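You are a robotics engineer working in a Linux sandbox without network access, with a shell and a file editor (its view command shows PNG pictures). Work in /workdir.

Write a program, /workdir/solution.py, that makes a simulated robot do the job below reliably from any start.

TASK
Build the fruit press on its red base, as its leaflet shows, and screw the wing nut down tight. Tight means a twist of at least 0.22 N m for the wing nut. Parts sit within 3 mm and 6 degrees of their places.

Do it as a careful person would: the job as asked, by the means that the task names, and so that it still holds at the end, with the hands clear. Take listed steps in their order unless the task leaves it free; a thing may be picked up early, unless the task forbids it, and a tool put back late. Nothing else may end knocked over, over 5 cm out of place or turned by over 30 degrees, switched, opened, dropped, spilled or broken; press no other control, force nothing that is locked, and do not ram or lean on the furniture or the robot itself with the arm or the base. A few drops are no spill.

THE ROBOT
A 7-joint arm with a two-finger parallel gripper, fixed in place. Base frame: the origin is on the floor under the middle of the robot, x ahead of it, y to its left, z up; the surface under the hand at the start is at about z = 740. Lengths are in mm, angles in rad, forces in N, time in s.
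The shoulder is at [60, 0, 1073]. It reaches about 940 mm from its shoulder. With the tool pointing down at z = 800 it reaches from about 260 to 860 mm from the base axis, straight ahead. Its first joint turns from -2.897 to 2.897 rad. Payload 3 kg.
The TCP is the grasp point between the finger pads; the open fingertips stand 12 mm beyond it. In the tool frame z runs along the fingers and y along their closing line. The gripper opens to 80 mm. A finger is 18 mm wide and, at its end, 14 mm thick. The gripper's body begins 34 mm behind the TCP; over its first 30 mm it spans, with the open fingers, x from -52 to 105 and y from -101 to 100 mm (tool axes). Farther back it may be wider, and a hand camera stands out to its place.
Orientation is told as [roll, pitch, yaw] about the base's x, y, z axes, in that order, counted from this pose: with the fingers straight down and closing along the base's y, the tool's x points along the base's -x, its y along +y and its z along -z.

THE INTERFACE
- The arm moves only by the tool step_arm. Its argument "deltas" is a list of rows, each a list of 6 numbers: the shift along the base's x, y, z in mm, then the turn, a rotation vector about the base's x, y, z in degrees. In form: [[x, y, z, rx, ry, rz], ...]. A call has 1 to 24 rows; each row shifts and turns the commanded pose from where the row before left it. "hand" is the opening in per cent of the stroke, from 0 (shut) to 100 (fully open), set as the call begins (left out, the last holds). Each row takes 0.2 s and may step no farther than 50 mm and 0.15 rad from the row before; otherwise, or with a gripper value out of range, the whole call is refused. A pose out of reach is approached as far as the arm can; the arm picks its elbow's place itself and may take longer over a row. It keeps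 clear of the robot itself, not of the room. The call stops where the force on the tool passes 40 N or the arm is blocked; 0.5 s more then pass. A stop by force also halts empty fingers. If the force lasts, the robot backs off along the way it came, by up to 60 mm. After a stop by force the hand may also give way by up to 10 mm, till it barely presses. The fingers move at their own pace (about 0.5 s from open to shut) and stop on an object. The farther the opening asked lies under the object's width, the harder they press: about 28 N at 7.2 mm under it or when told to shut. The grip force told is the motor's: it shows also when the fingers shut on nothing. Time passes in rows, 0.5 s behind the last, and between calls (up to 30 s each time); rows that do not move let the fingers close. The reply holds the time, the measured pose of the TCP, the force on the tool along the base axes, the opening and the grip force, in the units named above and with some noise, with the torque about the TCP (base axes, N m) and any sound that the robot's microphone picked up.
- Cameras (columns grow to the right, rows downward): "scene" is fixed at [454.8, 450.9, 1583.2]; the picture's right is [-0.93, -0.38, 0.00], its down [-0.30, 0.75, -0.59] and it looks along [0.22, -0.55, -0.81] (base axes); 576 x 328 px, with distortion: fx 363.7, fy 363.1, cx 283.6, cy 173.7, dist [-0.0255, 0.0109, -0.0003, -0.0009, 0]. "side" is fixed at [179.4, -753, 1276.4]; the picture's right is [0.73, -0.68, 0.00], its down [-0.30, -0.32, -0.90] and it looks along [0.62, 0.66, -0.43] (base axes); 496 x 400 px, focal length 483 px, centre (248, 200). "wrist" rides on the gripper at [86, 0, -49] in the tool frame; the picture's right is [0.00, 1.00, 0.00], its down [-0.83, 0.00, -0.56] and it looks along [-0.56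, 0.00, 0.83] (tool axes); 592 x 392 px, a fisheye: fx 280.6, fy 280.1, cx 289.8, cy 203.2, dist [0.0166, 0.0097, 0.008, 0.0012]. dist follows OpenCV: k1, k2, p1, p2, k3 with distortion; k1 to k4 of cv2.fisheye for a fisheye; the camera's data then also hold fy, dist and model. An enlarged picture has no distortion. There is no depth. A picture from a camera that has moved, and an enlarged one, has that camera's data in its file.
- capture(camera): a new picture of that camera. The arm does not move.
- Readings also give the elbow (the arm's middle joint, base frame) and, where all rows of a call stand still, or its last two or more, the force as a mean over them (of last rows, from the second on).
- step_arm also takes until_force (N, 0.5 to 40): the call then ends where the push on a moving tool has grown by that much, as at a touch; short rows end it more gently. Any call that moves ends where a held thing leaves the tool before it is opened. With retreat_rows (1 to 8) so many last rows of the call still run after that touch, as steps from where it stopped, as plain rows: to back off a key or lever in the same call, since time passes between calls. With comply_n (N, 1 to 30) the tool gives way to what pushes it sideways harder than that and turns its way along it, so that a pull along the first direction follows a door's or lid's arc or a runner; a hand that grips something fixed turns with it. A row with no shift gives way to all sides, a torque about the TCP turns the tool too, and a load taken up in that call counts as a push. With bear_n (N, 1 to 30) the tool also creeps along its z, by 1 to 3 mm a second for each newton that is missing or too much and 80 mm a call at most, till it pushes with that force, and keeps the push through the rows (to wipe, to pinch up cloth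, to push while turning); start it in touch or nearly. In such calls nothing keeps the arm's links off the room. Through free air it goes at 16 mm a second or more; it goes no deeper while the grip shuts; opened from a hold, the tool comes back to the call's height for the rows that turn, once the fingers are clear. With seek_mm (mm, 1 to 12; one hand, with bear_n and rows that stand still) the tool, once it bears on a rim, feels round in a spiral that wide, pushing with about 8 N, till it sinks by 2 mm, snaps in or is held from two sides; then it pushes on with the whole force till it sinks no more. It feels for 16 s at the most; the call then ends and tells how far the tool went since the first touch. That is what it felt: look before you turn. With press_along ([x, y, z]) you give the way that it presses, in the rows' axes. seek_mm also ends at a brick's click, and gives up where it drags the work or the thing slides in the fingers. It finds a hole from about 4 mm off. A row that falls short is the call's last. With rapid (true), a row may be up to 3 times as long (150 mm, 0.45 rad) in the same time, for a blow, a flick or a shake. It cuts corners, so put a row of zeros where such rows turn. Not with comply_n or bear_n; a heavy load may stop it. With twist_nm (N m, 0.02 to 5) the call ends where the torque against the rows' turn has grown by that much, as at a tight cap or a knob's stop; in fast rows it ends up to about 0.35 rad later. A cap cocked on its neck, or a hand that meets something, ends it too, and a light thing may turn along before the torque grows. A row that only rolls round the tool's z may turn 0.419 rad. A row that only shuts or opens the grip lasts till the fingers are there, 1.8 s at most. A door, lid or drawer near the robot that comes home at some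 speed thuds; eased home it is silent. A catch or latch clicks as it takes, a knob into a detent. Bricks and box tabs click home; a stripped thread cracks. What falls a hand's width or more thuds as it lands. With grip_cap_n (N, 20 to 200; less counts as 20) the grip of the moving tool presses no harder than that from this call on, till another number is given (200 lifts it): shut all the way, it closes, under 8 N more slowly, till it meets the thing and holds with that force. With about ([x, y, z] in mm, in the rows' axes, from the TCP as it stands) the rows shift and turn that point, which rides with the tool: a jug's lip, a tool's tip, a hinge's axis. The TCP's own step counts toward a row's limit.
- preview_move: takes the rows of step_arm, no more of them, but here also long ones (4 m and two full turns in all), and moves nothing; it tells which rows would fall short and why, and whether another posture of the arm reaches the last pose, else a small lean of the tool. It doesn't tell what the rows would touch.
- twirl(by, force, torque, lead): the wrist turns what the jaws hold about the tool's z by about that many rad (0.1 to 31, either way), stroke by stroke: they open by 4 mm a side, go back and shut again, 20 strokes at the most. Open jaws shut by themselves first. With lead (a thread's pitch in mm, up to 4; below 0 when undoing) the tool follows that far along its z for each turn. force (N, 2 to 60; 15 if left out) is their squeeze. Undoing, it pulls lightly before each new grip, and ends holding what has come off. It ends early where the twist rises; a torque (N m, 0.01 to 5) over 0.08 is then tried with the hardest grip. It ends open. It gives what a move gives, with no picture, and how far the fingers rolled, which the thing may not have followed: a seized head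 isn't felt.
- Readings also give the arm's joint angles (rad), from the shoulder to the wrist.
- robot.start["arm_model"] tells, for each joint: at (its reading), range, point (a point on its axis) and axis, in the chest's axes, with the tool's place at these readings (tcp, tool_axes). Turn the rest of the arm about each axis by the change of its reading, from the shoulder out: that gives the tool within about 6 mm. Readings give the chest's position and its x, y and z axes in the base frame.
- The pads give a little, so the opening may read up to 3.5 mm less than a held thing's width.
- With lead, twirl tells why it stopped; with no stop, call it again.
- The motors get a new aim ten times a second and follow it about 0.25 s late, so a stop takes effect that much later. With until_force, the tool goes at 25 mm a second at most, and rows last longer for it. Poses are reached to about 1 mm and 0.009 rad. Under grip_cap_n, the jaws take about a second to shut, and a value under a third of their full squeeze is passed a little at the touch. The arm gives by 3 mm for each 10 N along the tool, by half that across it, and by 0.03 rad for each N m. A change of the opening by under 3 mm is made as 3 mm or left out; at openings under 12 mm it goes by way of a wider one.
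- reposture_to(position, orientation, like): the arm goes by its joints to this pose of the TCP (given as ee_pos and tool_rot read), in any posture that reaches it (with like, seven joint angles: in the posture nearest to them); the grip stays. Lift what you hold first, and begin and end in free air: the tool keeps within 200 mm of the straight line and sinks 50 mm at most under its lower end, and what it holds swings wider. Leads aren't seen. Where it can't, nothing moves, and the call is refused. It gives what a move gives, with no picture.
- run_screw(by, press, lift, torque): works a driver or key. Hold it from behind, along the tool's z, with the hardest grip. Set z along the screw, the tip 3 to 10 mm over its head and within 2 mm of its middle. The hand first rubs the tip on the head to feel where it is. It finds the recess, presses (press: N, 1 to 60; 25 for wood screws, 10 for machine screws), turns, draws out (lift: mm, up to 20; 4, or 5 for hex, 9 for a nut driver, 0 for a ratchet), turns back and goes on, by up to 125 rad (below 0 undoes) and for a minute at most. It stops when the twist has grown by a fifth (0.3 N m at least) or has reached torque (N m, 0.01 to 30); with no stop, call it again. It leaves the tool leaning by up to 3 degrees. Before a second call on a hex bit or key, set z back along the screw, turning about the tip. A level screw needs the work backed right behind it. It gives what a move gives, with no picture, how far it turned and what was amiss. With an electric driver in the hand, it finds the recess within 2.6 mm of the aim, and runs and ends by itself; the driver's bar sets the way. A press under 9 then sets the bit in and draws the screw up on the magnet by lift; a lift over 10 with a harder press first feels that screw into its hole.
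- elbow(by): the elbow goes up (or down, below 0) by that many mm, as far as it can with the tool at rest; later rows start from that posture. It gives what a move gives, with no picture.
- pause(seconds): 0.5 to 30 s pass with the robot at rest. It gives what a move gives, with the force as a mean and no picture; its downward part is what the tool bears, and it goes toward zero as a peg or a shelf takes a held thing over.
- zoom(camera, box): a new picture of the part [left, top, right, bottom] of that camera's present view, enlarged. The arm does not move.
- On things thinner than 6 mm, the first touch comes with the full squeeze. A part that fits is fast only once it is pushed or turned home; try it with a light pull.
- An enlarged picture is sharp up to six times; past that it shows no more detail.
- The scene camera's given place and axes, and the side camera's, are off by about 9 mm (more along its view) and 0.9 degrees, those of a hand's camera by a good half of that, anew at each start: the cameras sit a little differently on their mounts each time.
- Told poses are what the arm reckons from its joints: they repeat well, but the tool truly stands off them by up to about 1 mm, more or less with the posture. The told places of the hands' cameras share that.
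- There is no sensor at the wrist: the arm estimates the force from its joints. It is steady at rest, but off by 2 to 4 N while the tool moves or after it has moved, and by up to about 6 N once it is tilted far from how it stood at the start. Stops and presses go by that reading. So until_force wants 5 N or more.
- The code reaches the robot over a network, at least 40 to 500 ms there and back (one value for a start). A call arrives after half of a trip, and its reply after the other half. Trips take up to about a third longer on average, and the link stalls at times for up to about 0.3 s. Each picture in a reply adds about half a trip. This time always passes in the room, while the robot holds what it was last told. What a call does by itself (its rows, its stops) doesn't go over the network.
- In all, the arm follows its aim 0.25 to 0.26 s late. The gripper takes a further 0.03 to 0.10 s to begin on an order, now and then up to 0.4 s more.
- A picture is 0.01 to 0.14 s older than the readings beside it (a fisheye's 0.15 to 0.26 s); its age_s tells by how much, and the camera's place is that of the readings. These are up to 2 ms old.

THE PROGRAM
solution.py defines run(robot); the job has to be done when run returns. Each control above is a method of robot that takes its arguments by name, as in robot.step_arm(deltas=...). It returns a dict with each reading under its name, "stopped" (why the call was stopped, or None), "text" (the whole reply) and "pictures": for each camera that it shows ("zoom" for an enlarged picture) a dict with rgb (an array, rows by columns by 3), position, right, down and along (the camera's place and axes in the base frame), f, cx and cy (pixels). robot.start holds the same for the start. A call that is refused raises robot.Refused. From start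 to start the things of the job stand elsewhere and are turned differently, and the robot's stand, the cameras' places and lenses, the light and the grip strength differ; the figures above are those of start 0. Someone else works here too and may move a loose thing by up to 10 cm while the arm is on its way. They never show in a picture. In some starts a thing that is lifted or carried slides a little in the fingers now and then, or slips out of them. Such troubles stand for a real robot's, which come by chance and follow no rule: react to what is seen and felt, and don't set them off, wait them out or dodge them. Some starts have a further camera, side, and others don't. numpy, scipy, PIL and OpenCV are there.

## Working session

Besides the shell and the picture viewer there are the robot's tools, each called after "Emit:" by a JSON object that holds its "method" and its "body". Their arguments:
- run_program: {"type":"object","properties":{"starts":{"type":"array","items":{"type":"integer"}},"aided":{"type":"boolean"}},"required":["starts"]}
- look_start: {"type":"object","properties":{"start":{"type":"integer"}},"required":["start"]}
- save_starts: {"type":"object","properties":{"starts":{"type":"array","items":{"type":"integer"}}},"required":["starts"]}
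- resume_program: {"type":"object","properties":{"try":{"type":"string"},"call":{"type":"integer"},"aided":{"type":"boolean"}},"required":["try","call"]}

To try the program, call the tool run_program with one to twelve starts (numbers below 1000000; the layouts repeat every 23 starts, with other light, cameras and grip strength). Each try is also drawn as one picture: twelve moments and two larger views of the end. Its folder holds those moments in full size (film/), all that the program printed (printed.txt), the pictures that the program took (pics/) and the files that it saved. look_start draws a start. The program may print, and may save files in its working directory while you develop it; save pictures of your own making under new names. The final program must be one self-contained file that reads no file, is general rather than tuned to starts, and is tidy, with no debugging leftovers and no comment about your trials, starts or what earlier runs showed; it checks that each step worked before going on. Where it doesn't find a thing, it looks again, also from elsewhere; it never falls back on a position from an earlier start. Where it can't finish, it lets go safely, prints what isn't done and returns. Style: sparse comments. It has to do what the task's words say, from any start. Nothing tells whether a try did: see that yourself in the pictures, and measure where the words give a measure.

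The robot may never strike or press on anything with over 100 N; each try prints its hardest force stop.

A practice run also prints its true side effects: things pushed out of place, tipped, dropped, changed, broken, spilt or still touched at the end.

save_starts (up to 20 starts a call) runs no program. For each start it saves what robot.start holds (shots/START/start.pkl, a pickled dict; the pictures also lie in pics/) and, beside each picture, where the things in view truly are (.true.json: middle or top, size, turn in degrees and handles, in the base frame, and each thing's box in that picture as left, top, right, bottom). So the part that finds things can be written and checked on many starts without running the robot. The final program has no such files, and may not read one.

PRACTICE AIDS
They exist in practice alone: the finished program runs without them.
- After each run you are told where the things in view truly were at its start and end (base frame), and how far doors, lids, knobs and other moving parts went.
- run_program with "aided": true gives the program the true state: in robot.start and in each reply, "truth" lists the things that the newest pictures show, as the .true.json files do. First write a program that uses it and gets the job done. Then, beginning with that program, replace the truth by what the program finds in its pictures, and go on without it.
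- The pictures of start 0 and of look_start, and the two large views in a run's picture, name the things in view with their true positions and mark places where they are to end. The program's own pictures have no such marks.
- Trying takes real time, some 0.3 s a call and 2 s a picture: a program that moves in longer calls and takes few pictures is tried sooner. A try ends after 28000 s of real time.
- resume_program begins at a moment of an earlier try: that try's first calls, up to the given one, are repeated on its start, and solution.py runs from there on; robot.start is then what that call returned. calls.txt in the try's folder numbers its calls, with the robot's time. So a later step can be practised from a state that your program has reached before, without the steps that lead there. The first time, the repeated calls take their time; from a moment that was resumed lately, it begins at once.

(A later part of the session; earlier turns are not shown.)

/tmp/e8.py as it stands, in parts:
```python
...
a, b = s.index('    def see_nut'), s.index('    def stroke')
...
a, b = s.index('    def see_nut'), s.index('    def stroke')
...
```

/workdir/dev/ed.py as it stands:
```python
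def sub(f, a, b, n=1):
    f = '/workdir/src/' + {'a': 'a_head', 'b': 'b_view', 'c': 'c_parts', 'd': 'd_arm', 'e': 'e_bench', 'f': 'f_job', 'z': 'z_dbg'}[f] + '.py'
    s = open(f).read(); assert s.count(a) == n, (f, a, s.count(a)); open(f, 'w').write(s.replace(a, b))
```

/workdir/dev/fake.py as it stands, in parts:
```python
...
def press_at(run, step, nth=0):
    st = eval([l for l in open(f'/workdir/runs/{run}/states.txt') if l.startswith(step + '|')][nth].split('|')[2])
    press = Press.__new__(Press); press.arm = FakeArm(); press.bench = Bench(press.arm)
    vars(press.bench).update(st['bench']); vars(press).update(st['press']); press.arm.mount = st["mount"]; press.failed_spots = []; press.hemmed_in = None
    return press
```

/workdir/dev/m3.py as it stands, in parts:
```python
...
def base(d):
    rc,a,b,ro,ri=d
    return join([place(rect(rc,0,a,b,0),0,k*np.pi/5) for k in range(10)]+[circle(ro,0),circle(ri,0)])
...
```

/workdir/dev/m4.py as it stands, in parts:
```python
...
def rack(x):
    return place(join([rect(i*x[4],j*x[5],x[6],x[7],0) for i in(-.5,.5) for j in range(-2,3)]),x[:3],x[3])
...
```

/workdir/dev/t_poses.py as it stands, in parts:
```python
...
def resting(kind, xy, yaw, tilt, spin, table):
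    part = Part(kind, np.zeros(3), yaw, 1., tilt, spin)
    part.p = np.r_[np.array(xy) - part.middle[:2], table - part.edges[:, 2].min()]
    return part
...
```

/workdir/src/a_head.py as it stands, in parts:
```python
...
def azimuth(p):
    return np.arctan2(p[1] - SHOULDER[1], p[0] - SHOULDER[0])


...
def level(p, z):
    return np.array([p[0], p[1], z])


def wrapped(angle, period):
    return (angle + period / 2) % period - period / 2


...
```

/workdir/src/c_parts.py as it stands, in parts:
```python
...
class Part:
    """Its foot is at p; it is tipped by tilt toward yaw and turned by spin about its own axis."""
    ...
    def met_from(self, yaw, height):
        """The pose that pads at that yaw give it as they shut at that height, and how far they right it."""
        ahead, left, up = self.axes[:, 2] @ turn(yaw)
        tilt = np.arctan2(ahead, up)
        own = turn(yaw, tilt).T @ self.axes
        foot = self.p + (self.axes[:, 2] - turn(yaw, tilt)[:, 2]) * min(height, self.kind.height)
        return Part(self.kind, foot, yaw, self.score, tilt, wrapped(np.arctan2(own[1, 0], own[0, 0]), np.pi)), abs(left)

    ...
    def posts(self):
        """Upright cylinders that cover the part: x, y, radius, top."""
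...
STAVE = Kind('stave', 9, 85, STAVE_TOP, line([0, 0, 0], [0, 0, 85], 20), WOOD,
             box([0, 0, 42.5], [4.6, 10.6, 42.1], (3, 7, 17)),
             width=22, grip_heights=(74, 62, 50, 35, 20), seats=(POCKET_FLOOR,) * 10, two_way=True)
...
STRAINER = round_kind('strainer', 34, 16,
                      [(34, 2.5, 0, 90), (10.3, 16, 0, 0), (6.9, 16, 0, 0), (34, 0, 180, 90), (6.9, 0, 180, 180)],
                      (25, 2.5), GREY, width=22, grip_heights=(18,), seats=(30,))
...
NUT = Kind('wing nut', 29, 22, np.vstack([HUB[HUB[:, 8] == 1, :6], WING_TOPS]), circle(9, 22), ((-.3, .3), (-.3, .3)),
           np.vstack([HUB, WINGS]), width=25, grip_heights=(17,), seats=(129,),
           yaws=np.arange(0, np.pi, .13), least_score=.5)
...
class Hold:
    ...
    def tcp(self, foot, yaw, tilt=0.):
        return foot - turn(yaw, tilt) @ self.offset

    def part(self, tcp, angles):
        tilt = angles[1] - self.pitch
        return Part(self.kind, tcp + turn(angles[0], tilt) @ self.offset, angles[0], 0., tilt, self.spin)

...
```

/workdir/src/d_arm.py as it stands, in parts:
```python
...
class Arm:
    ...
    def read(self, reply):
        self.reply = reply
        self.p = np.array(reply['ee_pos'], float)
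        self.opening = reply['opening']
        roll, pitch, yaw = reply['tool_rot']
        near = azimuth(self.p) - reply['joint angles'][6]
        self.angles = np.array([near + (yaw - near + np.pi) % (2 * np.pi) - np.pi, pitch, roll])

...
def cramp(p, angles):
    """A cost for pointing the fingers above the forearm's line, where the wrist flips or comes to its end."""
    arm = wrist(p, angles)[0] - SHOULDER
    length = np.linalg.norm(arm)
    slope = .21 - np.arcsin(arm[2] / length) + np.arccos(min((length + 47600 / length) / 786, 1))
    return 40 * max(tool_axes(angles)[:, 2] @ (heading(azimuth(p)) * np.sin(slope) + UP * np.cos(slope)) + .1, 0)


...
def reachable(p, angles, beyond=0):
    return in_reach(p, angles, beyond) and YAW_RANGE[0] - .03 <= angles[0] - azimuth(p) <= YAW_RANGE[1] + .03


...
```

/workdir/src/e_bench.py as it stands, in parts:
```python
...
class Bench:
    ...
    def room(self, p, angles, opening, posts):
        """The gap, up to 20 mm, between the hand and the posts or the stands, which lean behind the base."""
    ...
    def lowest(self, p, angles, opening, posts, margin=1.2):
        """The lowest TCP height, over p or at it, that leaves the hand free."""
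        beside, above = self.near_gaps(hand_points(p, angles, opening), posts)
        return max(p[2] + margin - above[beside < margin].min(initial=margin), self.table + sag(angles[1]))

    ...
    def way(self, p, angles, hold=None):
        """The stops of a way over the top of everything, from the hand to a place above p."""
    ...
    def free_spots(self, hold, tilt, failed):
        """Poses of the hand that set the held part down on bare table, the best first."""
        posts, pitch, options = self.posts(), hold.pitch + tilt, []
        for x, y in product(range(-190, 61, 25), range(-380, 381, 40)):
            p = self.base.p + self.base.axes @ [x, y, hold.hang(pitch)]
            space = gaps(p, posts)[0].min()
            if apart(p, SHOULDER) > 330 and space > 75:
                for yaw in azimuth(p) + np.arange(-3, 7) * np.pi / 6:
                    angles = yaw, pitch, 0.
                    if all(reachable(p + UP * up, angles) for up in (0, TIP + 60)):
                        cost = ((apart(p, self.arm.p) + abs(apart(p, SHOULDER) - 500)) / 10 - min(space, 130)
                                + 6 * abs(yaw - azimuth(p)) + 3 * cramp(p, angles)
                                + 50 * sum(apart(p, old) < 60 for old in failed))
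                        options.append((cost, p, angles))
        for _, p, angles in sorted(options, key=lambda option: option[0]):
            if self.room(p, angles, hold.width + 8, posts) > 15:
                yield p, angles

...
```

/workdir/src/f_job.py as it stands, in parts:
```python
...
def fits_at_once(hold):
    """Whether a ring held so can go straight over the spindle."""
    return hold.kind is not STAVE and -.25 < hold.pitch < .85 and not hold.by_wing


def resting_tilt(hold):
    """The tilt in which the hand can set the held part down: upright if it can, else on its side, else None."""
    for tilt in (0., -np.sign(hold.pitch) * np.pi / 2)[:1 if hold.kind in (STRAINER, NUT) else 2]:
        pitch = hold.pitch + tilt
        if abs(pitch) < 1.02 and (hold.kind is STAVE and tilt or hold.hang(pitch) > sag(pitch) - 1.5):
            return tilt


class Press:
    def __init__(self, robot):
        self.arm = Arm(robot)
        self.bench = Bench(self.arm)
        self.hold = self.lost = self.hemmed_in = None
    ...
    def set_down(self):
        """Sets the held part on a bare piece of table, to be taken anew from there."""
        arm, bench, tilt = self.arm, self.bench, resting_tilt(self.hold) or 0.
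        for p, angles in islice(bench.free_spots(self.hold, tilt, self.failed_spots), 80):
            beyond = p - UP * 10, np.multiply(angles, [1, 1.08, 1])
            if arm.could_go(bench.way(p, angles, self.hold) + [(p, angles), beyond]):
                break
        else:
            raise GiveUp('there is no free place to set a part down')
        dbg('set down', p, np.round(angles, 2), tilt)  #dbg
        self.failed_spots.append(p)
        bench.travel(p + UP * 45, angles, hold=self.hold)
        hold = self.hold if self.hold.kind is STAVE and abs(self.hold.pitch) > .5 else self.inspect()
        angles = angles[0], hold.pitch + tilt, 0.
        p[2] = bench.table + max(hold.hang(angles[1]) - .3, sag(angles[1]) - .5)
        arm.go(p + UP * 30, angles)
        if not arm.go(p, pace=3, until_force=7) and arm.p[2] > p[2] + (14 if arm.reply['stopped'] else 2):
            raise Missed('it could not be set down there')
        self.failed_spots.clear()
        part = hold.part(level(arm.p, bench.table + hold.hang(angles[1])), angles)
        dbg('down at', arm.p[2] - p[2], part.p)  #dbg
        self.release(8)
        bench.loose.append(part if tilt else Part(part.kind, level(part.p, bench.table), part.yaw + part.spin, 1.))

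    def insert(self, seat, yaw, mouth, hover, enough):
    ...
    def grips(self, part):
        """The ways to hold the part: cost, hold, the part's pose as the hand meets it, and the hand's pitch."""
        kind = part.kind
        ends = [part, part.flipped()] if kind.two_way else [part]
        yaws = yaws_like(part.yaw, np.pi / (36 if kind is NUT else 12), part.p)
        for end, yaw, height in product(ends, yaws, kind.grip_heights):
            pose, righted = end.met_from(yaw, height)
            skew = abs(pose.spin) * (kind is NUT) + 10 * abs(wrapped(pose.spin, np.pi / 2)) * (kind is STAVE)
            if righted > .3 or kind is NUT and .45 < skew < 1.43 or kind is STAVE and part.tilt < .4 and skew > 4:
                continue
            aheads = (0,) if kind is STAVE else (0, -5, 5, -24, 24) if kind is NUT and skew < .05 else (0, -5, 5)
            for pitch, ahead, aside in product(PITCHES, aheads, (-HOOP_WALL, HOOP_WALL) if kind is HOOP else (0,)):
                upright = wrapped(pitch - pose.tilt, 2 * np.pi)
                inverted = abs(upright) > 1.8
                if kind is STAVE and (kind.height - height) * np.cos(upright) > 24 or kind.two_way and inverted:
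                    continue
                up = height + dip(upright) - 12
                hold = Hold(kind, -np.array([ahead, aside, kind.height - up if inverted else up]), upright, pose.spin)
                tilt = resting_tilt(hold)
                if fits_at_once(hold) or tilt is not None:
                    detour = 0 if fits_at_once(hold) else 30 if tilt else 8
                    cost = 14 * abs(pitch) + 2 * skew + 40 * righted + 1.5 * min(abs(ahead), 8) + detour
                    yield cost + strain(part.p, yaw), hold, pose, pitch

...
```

```bash
cd /workdir && cat dev/t_poses.py dev/fake.py dev/ed.py build.py; grep -v preview runs/046_start47/log.txt | tail -40 | cut -c1-200; cat runs/046_start47/states.txt | cut -d'|' -f1-2 | cut -c1-60 | tail -12
```

```text
exec(open('/workdir/dev/fake.py').read())
def dbg(*a): pass
def resting(kind, xy, yaw, tilt, spin, table):
    part = Part(kind, np.zeros(3), yaw, 1., tilt, spin)
    part.p = np.r_[np.array(xy) - part.middle[:2], table - part.edges[:, 2].min()]
    return part
POSES = [(NUT, np.pi, 0), (NUT, np.pi, 1.), (NUT, np.pi / 2, 1.57), (NUT, np.pi / 2, 1.42), (NUT, np.pi / 2, 1.27), (NUT, np.pi / 2, -1.27), (STRAINER, np.pi, 0), (PLATE, np.pi, 0), (PLATE, np.pi / 2, 0),
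         (BLOCK, np.pi / 2, 0), (COLLAR, np.pi / 2, 0), (HOOP, np.pi, 0), (HOOP, np.pi / 2, 0), (STAVE, np.pi / 2, 0), (STAVE, np.pi / 2, np.pi / 2)]
if __name__ == '__main__':
  for kind, tilt, spin in POSES:
    if len(sys.argv) > 1 and kind.name not in sys.argv[1:]: continue
    out = []
    for xy, yaw in product([(441, 53), (560, -350), (720, 150)], (0, 1.6, 3.1, 4.7)):
        press = press_at('046_start47', 'wing nut', 2); b = press.bench; b.loose = []; b.leeway = 0; b.rack.p = b.rack.p + [0, 900, 0]
        part = resting(kind, xy, yaw, tilt, spin, b.table); b.loose = [part]
        g = press.plan_grip(part)
        if not g: out.append('drag' if next(press.drags(part, b.posts(skip=[part])), None) else '----')
        else: out.append('%.1f%s' % (g[0].pitch, '!' if fits_at_once(g[0]) else '/%.1f' % resting_tilt(g[0])))
    print(kind.name, round(tilt, 2), round(spin, 2), ' '.join(out), flush=True)
exec(open('/workdir/dev/lib.py').read())
class FakeArm:
    p = np.array([500., 0, 1000]); angles = np.zeros(3); opening = 80; aim = np.r_[p, angles]
    def could_go(self, stops): return True
def press_at(run, step, nth=0):
    st = eval([l for l in open(f'/workdir/runs/{run}/states.txt') if l.startswith(step + '|')][nth].split('|')[2])
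    press = Press.__new__(Press); press.arm = FakeArm(); press.bench = Bench(press.arm)
    vars(press.bench).update(st['bench']); vars(press).update(st['press']); press.arm.mount = st["mount"]; press.failed_spots = []; press.hemmed_in = None
    return press
def sub(f, a, b, n=1):
    f = '/workdir/src/' + {'a': 'a_head', 'b': 'b_view', 'c': 'c_parts', 'd': 'd_arm', 'e': 'e_bench', 'f': 'f_job', 'z': 'z_dbg'}[f] + '.py'
    s = open(f).read(); assert s.count(a) == n, (f, a, s.count(a)); open(f, 'w').write(s.replace(a, b))
import glob, sys, re
a = sys.argv[1:]
final = 'final' in a
parts = [open(f).read().strip('\n') for f in sorted(glob.glob('/workdir/src/*.py')) if not (final and 'z_dbg' in f)]
text = '\n\n\n'.join(parts) + '\n'
if final: text = ''.join(l for l in text.splitlines(True) if not l.rstrip().endswith('#dbg'))
if 'resume' in a:
    run, step = a[a.index('resume') + 1:][:2]
    name, clock, state = [l.strip().split('|') for l in open(f'/workdir/runs/{run}/states.txt') if l.startswith(step.split('#')[0] + '|')][int((step + '#0').split('#')[1])]
    calls = [l.split() for l in open(f'/workdir/runs/{run}/calls.txt') if l[0].isdigit()]
    print('resume', run, 'call', min(calls, key=lambda c: abs(float(c[1]) - float(clock))), clock)
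    text += 'RESUME = %r\n' % state
for f in a:
    if f.endswith('.py'): text += open(f).read()
open('/workdir/solution.py', 'w').write(text); compile(text, 'solution.py', 'exec'); print(len(text.splitlines()), 'lines')
[441 3963] examined wing nut [714.45 209.72 759.4 ] [([728.1, 199.2, 750.8], 2.0, 0.31), ([714.6, 209.4, 759.5], 2.01, 0.29), ([714.2, 209.6, 759.2], 1.13, 0.29)]
[445 3991] examined wing nut [759.67  47.48 755.86] [([780.4, 28.4, 751.2], 1.95, 0.43), ([761.1, 48.5, 754.0], 1.09, 0.41), ([759.8, 45.6, 756.5], 2.05, 0.25)]
[450 4026] unwind [2.293, -0.949, -2.222, 0.84, -0.623, 1.92, 0.237]
[450 4026] repostured [ 464.9  -111.2  1138.     -0.27    0.      0.  ] [-0.421, -0.436, 0.133, 2.34, 0.061, 1.236, -0.052]
[457 4096] examined wing nut [ 567.15 -203.9   752.29] [([567.7, -203.9, 751.7], 1.71, 0.28)]
[465 4166] found wing nut [441.07  53.22 750.82] 2.1477227275266317 1.5731657154039294 1.530779586842892 0.6828745154629263
[465 4166] MISSED wing nut there is no way to grip it
[472 4217] unwind [1.97, 0.096, -1.765, 2.592, 0.234, 0.37, -0.168]
[472 4217] repostured [ 465.1  -111.7  1138.7    -0.27    0.      0.  ] [-0.422, -0.436, 0.134, 2.339, 0.059, 1.237, -0.054]
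[473 4231] examined wing nut [567.93  87.24 766.25] [([593.0, 68.8, 762.2], 0.95, 0.33), ([589.2, 61.5, 762.9], 0.92, 0.32)]
[477 4257] examined wing nut [560.09 -92.15 763.34] [([560.4, -92.2, 762.6], 2.3, 0.24)]
[481 4297] examined wing nut [435.02  60.31 752.87] [([435.1, 62.4, 751.1], 1.57, 0.68), ([435.1, 61.1, 752.4], 1.68, 0.6), ([435.0, 60.9, 748.8], 1.58, 0.52)]
[489 4356] examined wing nut [583.21  34.2  759.26] [([583.5, 34.3, 759.4], 1.1, 0.32), ([582.6, 34.5, 760.5], 2.02, 0.26)]
[492 4382] unwind [1.377, 0.213, -1.51, 2.601, 0.553, 0.365, -0.398]
[492 4382] repostured [ 464.9  -111.8  1139.1    -0.27    0.      0.01] [-0.421, -0.436, 0.129, 2.337, 0.063, 1.239, -0.054]
[493 4394] examined wing nut [ 556.49 -107.26  753.24] [([598.4, -95.0, 763.8], 1.96, 0.43), ([591.6, -96.0, 773.6], 1.99, 0.43), ([556.8, -107.3, 751.8], 2.2, 0.31)]
[497 4436] examined wing nut [ 530.97 -116.52  752.3 ] [([531.2, -116.3, 752.4], 0.92, 0.25), ([531.5, -116.2, 752.2], 2.23, 0.23)]
[505 4498] examined wing nut [436.15  60.51 753.71] [([435.2, 62.2, 750.8], 1.58, 0.74), ([435.8, 61.2, 748.1], 1.58, 0.53), ([435.2, 61.0, 754.0], 1.59, 0.5)]
[505 4498] found wing nut [441.25  53.02 750.9 ] 2.152081066581547 1.5781032554663874 1.5250993452221318 0.7384082606719394
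[505 4498] MISSED wing nut there is no way to grip it
[512 4555] unwind [1.676, 0.126, -1.464, 2.576, 0.333, 0.361, -0.239]
[512 4555] repostured [ 464.6  -112.   1138.5    -0.27    0.      0.  ] [-0.421, -0.436, 0.131, 2.34, 0.061, 1.237, -0.058]
[513 4569] examined wing nut [572.64  85.92 760.05] [([571.8, 85.7, 762.8], 1.05, 0.25), ([572.0, 85.8, 762.6], 2.1, 0.25)]
[517 4595] examined wing nut [607.11 133.24 758.41] [([607.1, 132.9, 759.1], 1.11, 0.33), ([579.9, 103.1, 750.9], 1.13, 0.31), ([582.9, 106.9, 750.5], 1.12, 0.28)]
[521 4622] examined wing nut [576.   -87.98 755.12] [([575.8, -88.0, 755.4], 2.21, 0.25)]
[529 4691] examined wing nut [ 551.33 -104.76  759.86] [([575.6, -98.4, 747.7], 1.61, 0.46), ([551.4, -104.6, 759.6], 2.19, 0.3)]
[531 4723] unwind [1.389, 0.49, -1.562, 2.382, 0.611, 0.836, 0.902]
[531 4723] repostured [ 464.7  -111.5  1138.5    -0.27   -0.     -0.  ] [-0.424, -0.44, 0.136, 2.342, 0.058, 1.234, -0.049]
[533 4741] examined wing nut [543.34 -99.21 787.29] [([543.5, -99.2, 787.4], 2.2, 0.27)]
[537 4780] examined wing nut [587.69  38.41 751.98] [([593.6, 45.3, 760.9], 1.96, 0.31), ([589.8, 61.1, 762.6], 1.06, 0.23), ([587.7, 38.2, 753.0], 2.19, 0.19)]
[545 4829] examined wing nut [435.41  62.98 751.51] [([435.2, 62.1, 751.0], 1.58, 0.71), ([435.1, 62.1, 751.6], 1.53, 0.61), ([436.0, 61.6, 747.8], 1.57, 0.49)]
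[545 4829] found wing nut [441.17  52.84 751.17] 2.1474051523184428 1.5848539660214505 1.529180771107288 0.7071725162902357
[545 4829] Traceback (most recent call last):
  File "solution.py", line 1720, in run
    press.build()
    ~~~~~~~~~~~^^
  File "solution.py", line 1160, in build
    raise GiveUp(f'{task} failed again and again')
<run_path>.GiveUp: wing nut failed again and again

wing nut|2868.6
wing nut|2870.0
wing nut|3213.3
wing nut|3215.7
wing nut|3297.7
wing nut|3300.0
wing nut|3433.1
wing nut|3435.4
wing nut|4172.6
wing nut|4173.9
wing nut|4508.9
wing nut|4511.2
```

```bash
cd /workdir && rm -rf src_v5 && cp -r src src_v5 && cat > /tmp/e1.py <<'EOF'
exec(open('/workdir/dev/ed.py').read())
sub('f', '''    """The tilt in which the hand can set the held part down: upright if it can, else on its side, else None."""
    for tilt in (0., -np.sign(hold.pitch) * np.pi / 2)[:1 if hold.kind in (STRAINER, NUT) else 2]:
        pitch = hold.pitch + tilt
''', '''    """The tilt in which the hand can set the held part down: upright if it can, else on its side, else None.

    The nut and the strainer may be left leaning a little; they rock the rest of the way.
    """
    if hold.kind is NUT:
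        tilts = (0., .2, .35) + (np.pi / 2, 1.75, 1.9) * bool(abs(hold.spin) > 1)
    else:
        tilts = (0., .3, .6) if hold.kind is STRAINER else (0., np.pi / 2)
    for tilt in np.multiply(tilts, -np.sign(hold.pitch)):
        pitch = hold.pitch + tilt
''')
sub('f', '''        bench.loose.append(part if tilt else Part(part.kind, level(part.p, bench.table), part.yaw + part.spin, 1.))
''', '''        if abs(tilt) < 1:
            bench.loose.append(Part(part.kind, level(part.p, bench.table), part.yaw + part.spin, 1.))
        elif part.kind is NUT:
            self.lost = NUT, part.p
        else:
            bench.loose.append(part)
''')
sub('f', '''        for end, yaw, height in product(ends, yaws, kind.grip_heights):
            pose, righted = end.met_from(yaw, height)
            skew = abs(pose.spin) * (kind is NUT) + 10 * abs(wrapped(pose.spin, np.pi / 2)) * (kind is STAVE)
            if righted > .3 or kind is NUT and .45 < skew < 1.43 or kind is STAVE and part.tilt < .4 and skew > 4:
                continue
''', '''        for end, yaw, height in product(ends, yaws, (14,) if kind is NUT and part.tilt > 1 else kind.grip_heights):
            pose, righted = end.met_from(yaw, height)
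            skew = abs(wrapped(pose.spin, np.pi / 2))
            if kind is NUT and abs(pose.spin) > np.pi / 4:
                skew, most = 1.5 + skew, 1.85 if 1 < part.tilt < 2 else 1.64
            elif kind is NUT:
                most = .45
            else:
                skew, most = 10 * skew * (kind is STAVE), 4 if part.tilt < .4 else 8
            if righted > .3 or skew > most:
                continue
''')
sub('f', "detour = 0 if fits_at_once(hold) else 30 if tilt else 8", "detour = 0 if fits_at_once(hold) else 30 if abs(tilt) > 1 else 8")
EOF
python3 /tmp/e1.py && python3 build.py && cat dev/lib.py | head -20 && time python3 dev/t_poses.py 'wing nut' strainer
```

```text
1783 lines
import glob, pickle, json, sys, time
for _n in sorted(glob.glob('/workdir/src/[a-%s]_*.py' % globals().get('UPTO', 'y'))): exec(compile(open(_n).read(), _n, 'exec'))
np.set_printoptions(precision=2, suppress=True, linewidth=220)
sys.path.append('/workdir'); from mont import mont
class views:
    def __init__(self, run):
        self.L = pickle.load(open(run + '/views.pkl', 'rb')); self.F = sorted(glob.glob(run + '/pics/*_zoom.png'), key=lambda f: int(f.split('/')[-1].split('_')[0]))
    def __len__(self): return min(len(self.L), len(self.F))
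    def __getitem__(self, i):
        if isinstance(i, slice): return [self[k] for k in range(*i.indices(len(self)))]
        d, f = self.L[i], self.F[i]
        v = View(dict(d['pic'], rgb=cv2.imread(f)[..., ::-1]), d['tcp'], d['opening'], d['mount']); v.d = d; v.file = f
        return v
def truth(s):
    out = []
    for f in glob.glob('/workdir/shots/%d/pics/*.true.json' % s):
        for t in json.load(open(f))['things']:
            if not any(t['centre'] == o['centre'] for o in out): out.append(t)
    return out
def draw(v, shapes, scale=1, col=(0, 255, 0)):
wing nut 3.14 0 2.7/-1.9 2.7/-1.9 2.7/-1.9 2.7/-1.9 2.7/-1.9 -2.3/1.9 2.7/-1.9 -2.3/1.9 drag 2.7/-1.9 drag 2.7/-1.9
wing nut 3.14 1.0 2.7/-1.9 2.7/-1.9 2.7/-1.9 2.7/-1.9 2.7/-1.9 2.7/-1.9 2.7/-1.9 2.7/-1.9 2.7/-1.9 2.7/-1.9 2.7/-1.9 2.7/-1.9
wing nut 1.57 1.57 1.1/-0.3 1.1/-0.3 1.6/-1.6 1.1/-0.3 -0.8/0.3 1.6/-1.6 1.1/-0.3 1.1/-0.3 -1.6/1.6 drag 1.1/-0.3 drag
wing nut 1.57 1.42 1.1/-0.3 1.1/-0.3 1.6/-1.6 1.1/-0.3 -0.8/0.3 1.6/-1.6 1.1/-0.3 1.1/-0.3 -1.6/1.6 drag 1.1/-0.3 drag
wing nut 1.57 1.27 1.1/-0.3 1.1/-0.3 1.7/-1.6 1.1/-0.3 -0.8/0.3 1.6/-1.6 1.1/-0.3 1.1/-0.3 -1.6/1.6 drag 1.1/-0.3 drag
wing nut 1.57 -1.27 1.1/-0.3 1.1/-0.3 1.7/-1.6 1.1/-0.3 -0.8/0.3 1.6/-1.6 1.1/-0.3 1.1/-0.3 -1.6/1.6 drag 1.1/-0.3 drag
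strainer 3.14 0 ---- ---- ---- ---- ---- ---- ---- ---- drag drag drag drag
real	0m24.458s
user	0m24.298s
sys	0m0.300s
```

```bash
cd /workdir && cat > /tmp/t1.py <<'EOF'
exec(open('/workdir/dev/t_poses.py').read().split("if __name__")[0])
press = press_at('046_start47', 'wing nut', 2); b = press.bench; b.loose = []; b.leeway = 0; b.rack.p = b.rack.p + [0, 900, 0]
print(b.base.p, b.base.yaw)
for xy, yaw in [((441, 53), 3.1), ((560, -350), 1.6)]:
    part = resting(NUT, xy, yaw, np.pi/2, 1.57, b.table); b.loose = [part]; posts = b.posts(skip=[part])
    seen = set()
    for cost, hold, pose, pitch in sorted(press.grips(part), key=lambda g: g[0]):
        p, angles = hold.tcp(pose.p, pose.yaw, pose.tilt), (pose.yaw, pitch, 0.)
        key = (round(hold.pitch, 1), round(hold.offset[0]))
        if key in seen or len(seen) > 9: continue
        seen.add(key)
        print(round(cost, 1), key, np.round(angles, 2), round(resting_tilt(hold), 2), 'cramp %.1f' % cramp(p, angles), reachable(p, angles, 10), 'raise %.1f' % (b.lowest(p, angles, 72, posts, 1.5) - p[2]), 'room %.1f' % b.room(p, angles, 72, posts))
    print()
EOF
python3 /tmp/t1.py
```

```text
[ 609.33 -151.16  739.01] -0.0016928629949272767
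17.4 (np.float64(1.1), 0) [-0.04 -0.45  0.  ] -0.35 cramp 30.5 True raise 4.4 room 20.0
19.5 (np.float64(1.0), 0) [-0.04 -0.6   0.  ] -0.2 cramp 37.1 True raise 20.3 room 20.0
23.4 (np.float64(-0.8), 0) [3.1 0.8 0. ] 0.35 cramp 40.6 True raise 4.5 room 20.0
24.9 (np.float64(1.1), 5) [-0.04 -0.45  0.  ] -0.35 cramp 30.8 True raise 9.4 room 20.0
24.9 (np.float64(1.1), -5) [-0.04 -0.45  0.  ] -0.35 cramp 30.1 True raise 0.0 room 20.0
25.5 (np.float64(-0.6), 0) [3.1  0.95 0.  ] 0.2 cramp 40.1 True raise 12.3 room 20.0
27.0 (np.float64(1.0), 5) [-0.04 -0.6   0.  ] -0.2 cramp 37.3 True raise 25.3 room 20.0
27.0 (np.float64(1.0), -5) [-0.04 -0.6   0.  ] -0.2 cramp 36.9 True raise 15.3 room 20.0
27.6 (np.float64(-0.5), 0) [3.1 1.1 0. ] 0.0 cramp 42.2 True raise 22.4 room 20.0
30.9 (np.float64(-0.8), 5) [3.1 0.8 0. ] 0.35 cramp 40.7 True raise 0.0 room 20.0

17.7 (np.float64(1.1), 0) [-1.54 -0.45  0.  ] -0.35 cramp 1.8 True raise 18.8 room -4.3
19.8 (np.float64(1.0), 0) [-1.54 -0.6   0.  ] -0.2 cramp 7.1 True raise 24.2 room -13.6
23.1 (np.float64(-0.8), 0) [1.6 0.8 0. ] 0.35 cramp 13.6 True raise 20.8 room -5.2
25.2 (np.float64(1.1), 5) [-1.54 -0.45  0.  ] -0.35 cramp 2.0 True raise 23.8 room -7.4
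25.2 (np.float64(1.1), -5) [-1.54 -0.45  0.  ] -0.35 cramp 1.5 True raise 13.8 room -3.7
25.2 (np.float64(-0.6), 0) [1.6  0.95 0.  ] 0.2 cramp 17.7 True raise 61.1 room -7.9
27.3 (np.float64(1.0), 5) [-1.54 -0.6   0.  ] -0.2 cramp 7.4 True raise 29.2 room -13.6
27.3 (np.float64(1.0), -5) [-1.54 -0.6   0.  ] -0.2 cramp 6.9 True raise 19.2 room -13.6
27.3 (np.float64(-0.5), 0) [1.6 1.1 0. ] 0.0 cramp 21.1 True raise 87.0 room -17.8
30.6 (np.float64(-0.8), 5) [1.6 0.8 0. ] 0.35 cramp 13.4 True raise 15.8 room -5.2
```

```bash
cd /workdir && cat > /tmp/e2.py <<'EOF'
exec(open('/workdir/dev/ed.py').read())
sub('f', "detour = 0 if fits_at_once(hold) else 30 if abs(tilt) > 1 else 8", "detour = 0 if fits_at_once(hold) else 8 if abs(tilt) < 1 else 60 if kind is NUT else 30")
sub('e', '''        posts, pitch, options = self.posts(), hold.pitch + tilt, []
''', '''        posts, pitch, options = self.posts(), hold.pitch + tilt, []
        crosswise = np.pi / 2 * (hold.kind is NUT and abs(tilt) > 1)
''')
sub('e', "+ 6 * abs(yaw - azimuth(p)) + 3 * cramp(p, angles)", "+ 6 * abs(abs(yaw - azimuth(p)) - crosswise) + 3 * cramp(p, angles)")
EOF
python3 /tmp/e2.py && python3 dev/t_poses.py 'wing nut' && python3 build.py resume 046_start47 'wing nut#10'; grep -c . runs/046_start47/states.txt; cut -d'|' -f1-2 runs/046_start47/states.txt | grep -n 'wing nut' | head -20; grep -v preview runs/046_start47/log.txt | grep -n -E "MISSED|found|grip wing" | tail -12 | cut -c1-180
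```

```text
wing nut 3.14 0 2.7/-1.9 2.7/-1.9 2.7/-1.9 2.7/-1.9 2.7/-1.9 -2.3/1.9 2.7/-1.9 -2.3/1.9 drag 2.7/-1.9 drag 2.7/-1.9
wing nut 3.14 1.0 2.7/-1.9 2.7/-1.9 2.7/-1.9 2.7/-1.9 2.7/-1.9 2.7/-1.9 2.7/-1.9 2.7/-1.9 2.7/-1.9 2.7/-1.9 2.7/-1.9 2.7/-1.9
wing nut 1.57 1.57 1.1/-0.3 1.1/-0.3 1.6/-1.6 1.1/-0.3 -0.8/0.3 1.1/-0.3 1.1/-0.3 1.1/-0.3 -1.6/1.6 drag 1.1/-0.3 drag
wing nut 1.57 1.42 1.1/-0.3 1.1/-0.3 1.6/-1.6 1.1/-0.3 -0.8/0.3 1.1/-0.3 1.1/-0.3 1.1/-0.3 -1.6/1.6 drag 1.1/-0.3 drag
wing nut 1.57 1.27 1.1/-0.3 1.1/-0.3 1.7/-1.6 1.1/-0.3 -0.8/0.3 1.1/-0.3 1.1/-0.3 1.1/-0.3 -1.6/1.6 drag 1.1/-0.3 drag
wing nut 1.57 -1.27 1.1/-0.3 1.1/-0.3 1.7/-1.6 1.1/-0.3 -0.8/0.3 1.1/-0.3 1.1/-0.3 1.1/-0.3 -1.6/1.6 drag 1.1/-0.3 drag
resume 046_start47 call ['1797', '3213.3', 's', 'step_arm'] 3213.3
1785 lines
39
20:wing nut|761.2
21:wing nut|778.3
22:wing nut|1300.9
23:wing nut|1303.2
24:wing nut|1592.2
25:wing nut|1594.5
26:wing nut|1899.1
27:wing nut|1901.4
28:wing nut|2868.6
29:wing nut|2870.0
30:wing nut|3213.3
31:wing nut|3215.7
32:wing nut|3297.7
33:wing nut|3300.0
34:wing nut|3433.1
35:wing nut|3435.4
36:wing nut|4172.6
37:wing nut|4173.9
38:wing nut|4508.9
39:wing nut|4511.2
175:[309 2862] MISSED wing nut there is no way to grip it
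187:[349 3202] found wing nut [441.25  52.83 751.11] 2.1517103712908847 1.5772102629536604 1.5299328293639558 0.7222413962420337
188:[349 3202] MISSED wing nut there is no way to grip it
191:[361 3287] found wing nut [441.2   53.01 751.07] 2.15134542840812 1.5685053772705202 1.5361631733494807 0.7246964247349418
192:[361 3287] MISSED wing nut there is no way to grip it
198:[377 3422] found wing nut [441.11  52.99 751.1 ] 2.151489193788014 1.575348728247342 1.532560603376342 0.7217052930487227
199:[377 3422] MISSED wing nut there is no way to grip it
219:[465 4166] found wing nut [441.07  53.22 750.82] 2.1477227275266317 1.5731657154039294 1.530779586842892 0.6828745154629263
220:[465 4166] MISSED wing nut there is no way to grip it
232:[505 4498] found wing nut [441.25  53.02 750.9 ] 2.152081066581547 1.5781032554663874 1.5250993452221318 0.7384082606719394
233:[505 4498] MISSED wing nut there is no way to grip it
245:[545 4829] found wing nut [441.17  52.84 751.17] 2.1474051523184428 1.5848539660214505 1.529180771107288 0.7071725162902357
```

```bash
cd /workdir && python3 build.py resume 046_start47 'wing nut#2'; cat src/z_dbg.py; grep -v preview runs/046_start47/log.txt | awk -F'[][ ]' '$3>740 && $3<1310' | cut -c1-170
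```

```text
resume 046_start47 call ['835', '1300.9', 's', 'step_arm'] 1300.9
1785 lines
import pickle as _pickle, os as _os
np.set_printoptions(precision=2, suppress=True, linewidth=220)
_LOG = []
_KNOWN = ('clock','ee_pos','tool_rot','contact_force','wrist_torque','opening','finger_force','joint angles','elbow','chest position','chest axes',"joints allow a turn about the tool's z of",'mean force','truth','stops so far')
def note(arm, rows, options):
    r = arm.reply
    extra = [l[:90] for l in r['text'].split('\n') if l.split(':')[0] not in _KNOWN]
    with open('moves.txt', 'a') as f:
        print('%.1f' % r['clock'], len(rows), np.sum(rows, 0).round(1), options, '->', arm.p, arm.angles, 'F', r['contact_force'], r['wrist_torque'], 'op', r['opening'], 'elb', r['elbow'], 'J', np.round(r['joint angles'], 2), extra or '', file=f)
    if any('heard' in l or 'limit' in l or 'short' in l or 'blocked' in l for l in extra): dbg('  ! %.1f' % r['clock'], arm.p, extra)
def keep(arm, reply, target, radius):
    pic = {k: v for k, v in reply['pictures']['zoom'].items() if k != 'rgb'}
    _LOG.append(dict(pic=pic, tcp=arm.p, angles=arm.angles, opening=arm.opening, mount=arm.mount, target=target, radius=radius, truth=reply.get('truth'), clock=arm.reply['clock']))
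    _pickle.dump(_LOG, open('views.pkl', 'wb'))
def dbg(*a):
    with open('log.txt', 'a') as f: print('[%d %.0f]' % (len(_LOG) - 1, _LOG[-1]['clock'] if _LOG else 0), *a, file=f)

def _src(v):
    if isinstance(v, Kind): return next(k for k, o in globals().items() if o is v and k.isupper())
    if isinstance(v, (Part, Hold)): return '%s(%s)' % (type(v).__name__, ', '.join('%s=%s' % (k, _src(o)) for k, o in vars(v).items()))
    if isinstance(v, np.ndarray): return 'np.array(%r)' % v.tolist()
    if isinstance(v, dict): return '{%s}' % ', '.join('%s: %s' % (_src(k), _src(o)) for k, o in v.items())
    if isinstance(v, list): return '[%s]' % ', '.join(map(_src, v))
    if isinstance(v, tuple): return '(%s)' % ''.join(_src(o) + ', ' for o in v)
    if isinstance(v, np.generic): return repr(v.item())
    return repr(v)
def save_state(press):
    try: press.arm.shift(0)
    except Missed: pass
    state = dict(bench={k: v for k, v in vars(press.bench).items() if k != 'arm'}, mount=press.arm.mount,
                 press={k: v for k, v in vars(press).items() if k not in ('arm', 'bench')})
    with open('states.txt', 'a') as f: print(press.to_do()[0], press.arm.reply['clock'], _src(state), sep='|', file=f)
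RESUME = None
def load_state(press):
    if RESUME:
        state = eval(RESUME)
        vars(press.bench).update(state['bench']); vars(press).update(state['press']); press.arm.mount = state['mount']
    if 'experiment' in globals(): experiment(press)
[67 745] held thrust collar [-1.36  0.    1.03] 0.5 deg 0.98
[67 745] release [ 610.3 -151.4  873.4] 40.3 of 41.4
[68 760] seat thrust collar 0.67
[68 760] grip wing nut 1.6 [  0.     0.   -17.84] 0.1 [422.48  74.58 756.85] [0.73 0.1  0.  ] 41 20.0
[69 766] last look wing nut [-0.86 -1.66] 0.78 0.73 0.0
[69 766]   ! 777.3 [482.5   0.8 943.1] ['heard: thud', 'stopped in row 3: the held thing left the tool; the commanded pose is now the measured one']
[69 766] MISSED wing nut it slipped out of the fingers
[74 816] unwind [2.005, -0.695, -2.026, 1.847, -0.569, 1.384, 0.398]
[74 816] repostured [ 465.2  -111.6  1139.2    -0.27   -0.      0.  ] [-0.424, -0.438, 0.134, 2.339, 0.065, 1.236, -0.054]
[77 837] examined wing nut [553.61 -93.32 786.6 ] [([549.3, -125.1, 768.3], 1.7, 0.45), ([553.8, -93.1, 786.5], 2.24, 0.28)]
[81 880] examined wing nut [565.8  -88.82 759.49] [([566.1, -88.5, 760.3], 2.09, 0.29)]
[85 927] examined wing nut [ 546.56 -116.18  756.59] [([546.1, -116.2, 757.2], 2.24, 0.34)]
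[93 995] examined wing nut [ 536.53 -102.3   756.53] [([536.0, -102.3, 757.5], 1.01, 0.24), ([536.1, -102.5, 756.8], 2.13, 0.2)]
[96 1026] unwind [1.794, 0.145, -1.689, 2.587, 0.363, 0.386, -0.264]
[96 1026] repostured [ 464.6  -111.9  1138.9    -0.27    0.     -0.  ] [-0.424, -0.438, 0.134, 2.34, 0.059, 1.236, -0.054]
[97 1040] examined wing nut [575.51  29.71 767.31] [([576.4, 29.4, 767.0], 0.98, 0.2), ([576.3, 29.6, 767.5], 2.17, 0.14)]
[101 1064] examined wing nut [558.99  82.48 762.99] [([589.1, 108.6, 754.4], 1.43, 0.33), ([591.3, 62.2, 759.9], 0.92, 0.3), ([558.1, 81.6, 762.1], 1.12, 0.17)]
[109 1141] examined wing nut [770.48 -48.28 764.51] [([777.4, -59.7, 748.5], 1.61, 0.4), ([777.0, -50.2, 747.6], 1.57, 0.4), ([770.8, -48.1, 763.0], 1.06, 0.31)]
[113 1187] examined wing nut [776.67 -17.87 752.3 ] [([784.0, -48.0, 754.7], 2.01, 0.53), ([775.7, -17.3, 754.8], 1.15, 0.36), ([775.4, -17.5, 754.8], 1.98, 0.22)]
[117 1234] examined wing nut [590.23  19.21 760.24] [([590.9, 18.2, 760.1], 1.13, 0.15), ([590.5, 18.9, 759.6], 2.04, 0.15)]
[122 1268] unwind [2.105, -0.284, -1.939, 2.358, -0.29, 1.049, 0.23]
[122 1268] repostured [ 465.   -111.6  1139.4    -0.26    0.      0.  ] [-0.421, -0.436, 0.133, 2.337, 0.058, 1.239, -0.054]
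[125 1290] examined wing nut [435.08  62.27 750.66] [([435.2, 61.9, 751.3], 1.58, 0.74), ([435.2, 61.9, 751.2], 1.58, 0.73), ([435.8, 61.4, 748.7], 1.57, 0.59)]
[125 1290] found wing nut [441.24  52.71 751.39] 2.1478437530625065 1.5818249416299313 -1.6143063547619871 0.7403788958845771
[125 1290] MISSED wing nut there is no way to grip it
```

Emit:
{"method": "resume_program", "body": {"try": "046_start47", "call": 835}}

```text
start 47: the program ran to its end; ended at 1683 s after 239 calls; force stops 0; side effects: none; picture: runs/047_start47/film.png
truly, at the start (base frame, mm): oak stave middle [688.0, 187.0, 788.0], turned 145.0 degrees; oak stave middle [666.0, 156.0, 788.0], turned 145.0 degrees; oak stave middle [644.0, 124.0, 788.0], turned 145.0 degrees; oak stave middle [622.0, 93.0, 788.0], turned 145.0 degrees; oak stave middle [600.0, 62.0, 788.0], turned 145.0 degrees; oak stave middle [726.0, 160.0, 788.0], turned 145.0 degrees; oak stave middle [704.0, 129.0, 788.0], turned 145.0 degrees; oak stave middle [682.0, 98.0, 788.0], turned 145.0 degrees; oak stave middle [660.0, 67.0, 788.0], turned 145.0 degrees; oak stave middle [638.0, 36.0, 788.0], turned 145.0 degrees; strainer plate middle [379.0, -283.0, 748.0], turned -81.0 degrees; pressing plate middle [558.0, -309.0, 753.0], turned -76.0 degrees; pressing block middle [655.0, -457.0, 752.0], turned -127.0 degrees; pressing block middle [717.0, -210.0, 752.0], turned -154.0 degrees; thrust collar middle [518.0, -473.0, 744.0], turned -103.0 degrees; top hoop middle [407.0, -99.0, 746.0], turned 172.0 degrees
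truly, at the end (base frame, mm): oak stave middle [656.0, -150.0, 812.0], turned 0.0 degrees; oak stave middle [624.0, -193.0, 812.0], turned -72.0 degrees; oak stave middle [573.0, -123.0, 812.0], turned 144.0 degrees; oak stave middle [647.0, -177.0, 812.0], turned -36.0 degrees; oak stave middle [596.0, -106.0, 812.0], turned 108.0 degrees; oak stave middle [624.0, -106.0, 812.0], turned 72.0 degrees; oak stave middle [573.0, -177.0, 812.0], turned -144.0 degrees; oak stave middle [647.0, -123.0, 812.0], turned -144.0 degrees; oak stave middle [596.0, -194.0, 812.0], turned -108.0 degrees; oak stave middle [564.0, -150.0, 812.0], turned -180.0 degrees; strainer plate middle [610.0, -150.0, 778.0], turned -58.0 degrees; pressing plate middle [610.0, -150.0, 799.0], turned -62.0 degrees; pressing block middle [610.0, -150.0, 824.0], turned -97.0 degrees; pressing block middle [610.0, -151.0, 848.0], turned -153.0 degrees; thrust collar middle [610.0, -150.0, 864.0], turned -73.0 degrees; top hoop middle [610.0, -149.0, 853.0], turned -132.0 degrees
The press is built and its wing nut is tight.
```

```bash
cd /workdir && grep -v preview runs/047_start47/log.txt | cut -c1-190
```

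```text
[-1 0] grip wing nut 37.7 [ -5.     0.   -15.25] 1.13 [432.9   65.53 756.22] [-0.99 -0.45  0.  ] 72.5 20.0
[0 1314] last look wing nut [-0.2   0.39] 0.64 0.59 0.0
[0 1314] set down [444.7   69.12 758.77] [0.18 0.78 0.  ] -0.35
[1 1337] held wing nut [ 0.01  0.   -2.05] -7.7 deg 0.85
[1 1337] down at -0.28652469066116737 [445.22  69.87 742.77]
[1 1337] grip wing nut 1.3 [  0.   0. -17.] 0.0 [445.22  69.87 756.01] [1.71 0.   0.  ] 41 20.0
[2 1354] last look wing nut [ 3.48 -0.08] 0.66 0.59 0.0
[3 1370] held wing nut [ 0.25  0.   -0.01] 0.7 deg 0.81
[3 1370] release [ 608.7 -150.5  895.3] 22.4 of 32.5
[4 1387] nut 139.44246971049554 -0.00960020007122142 0.72 0.66
[5 1408] nut 137.5030721967699 0.0037283529128313564 0.68 0.66
[6 1426] nut 136.71932453898552 -0.005618835795398125 0.67 0.64
[7 1444] nut 135.64658103552398 -0.0007462625354583974 0.66 0.66
[8 1463] nut 135.0282173642856 -0.029814356182287005 0.66 0.65
[9 1481] nut 134.20108006278952 0.02271959079022179 0.67 0.68
[10 1500] nut 133.47763477835196 -0.01472522229785489 0.71 0.6
[11 1519] nut 132.15459588047858 -0.020561587238074663 0.7 0.62
[12 1537] nut 131.50527308479087 0.012833489464324943 0.67 0.61
[13 1555] nut 130.5772359418093 -0.024506291946261305 0.59 0.59
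[14 1583] nut 130.0751899316483 -0.01520150479583271 0.59 0.52
[15 1633] nut 129.27367421294997 -0.010320468009773931 0.56 0.54
[15 1633]   rest [-0.07, -0.17, 0.58]
[15 1633]   rest [0.22, 0.16, 0.66]
[16 1681] nut 128.43988294592006 0.6778495239584947 0.53 0.57
```

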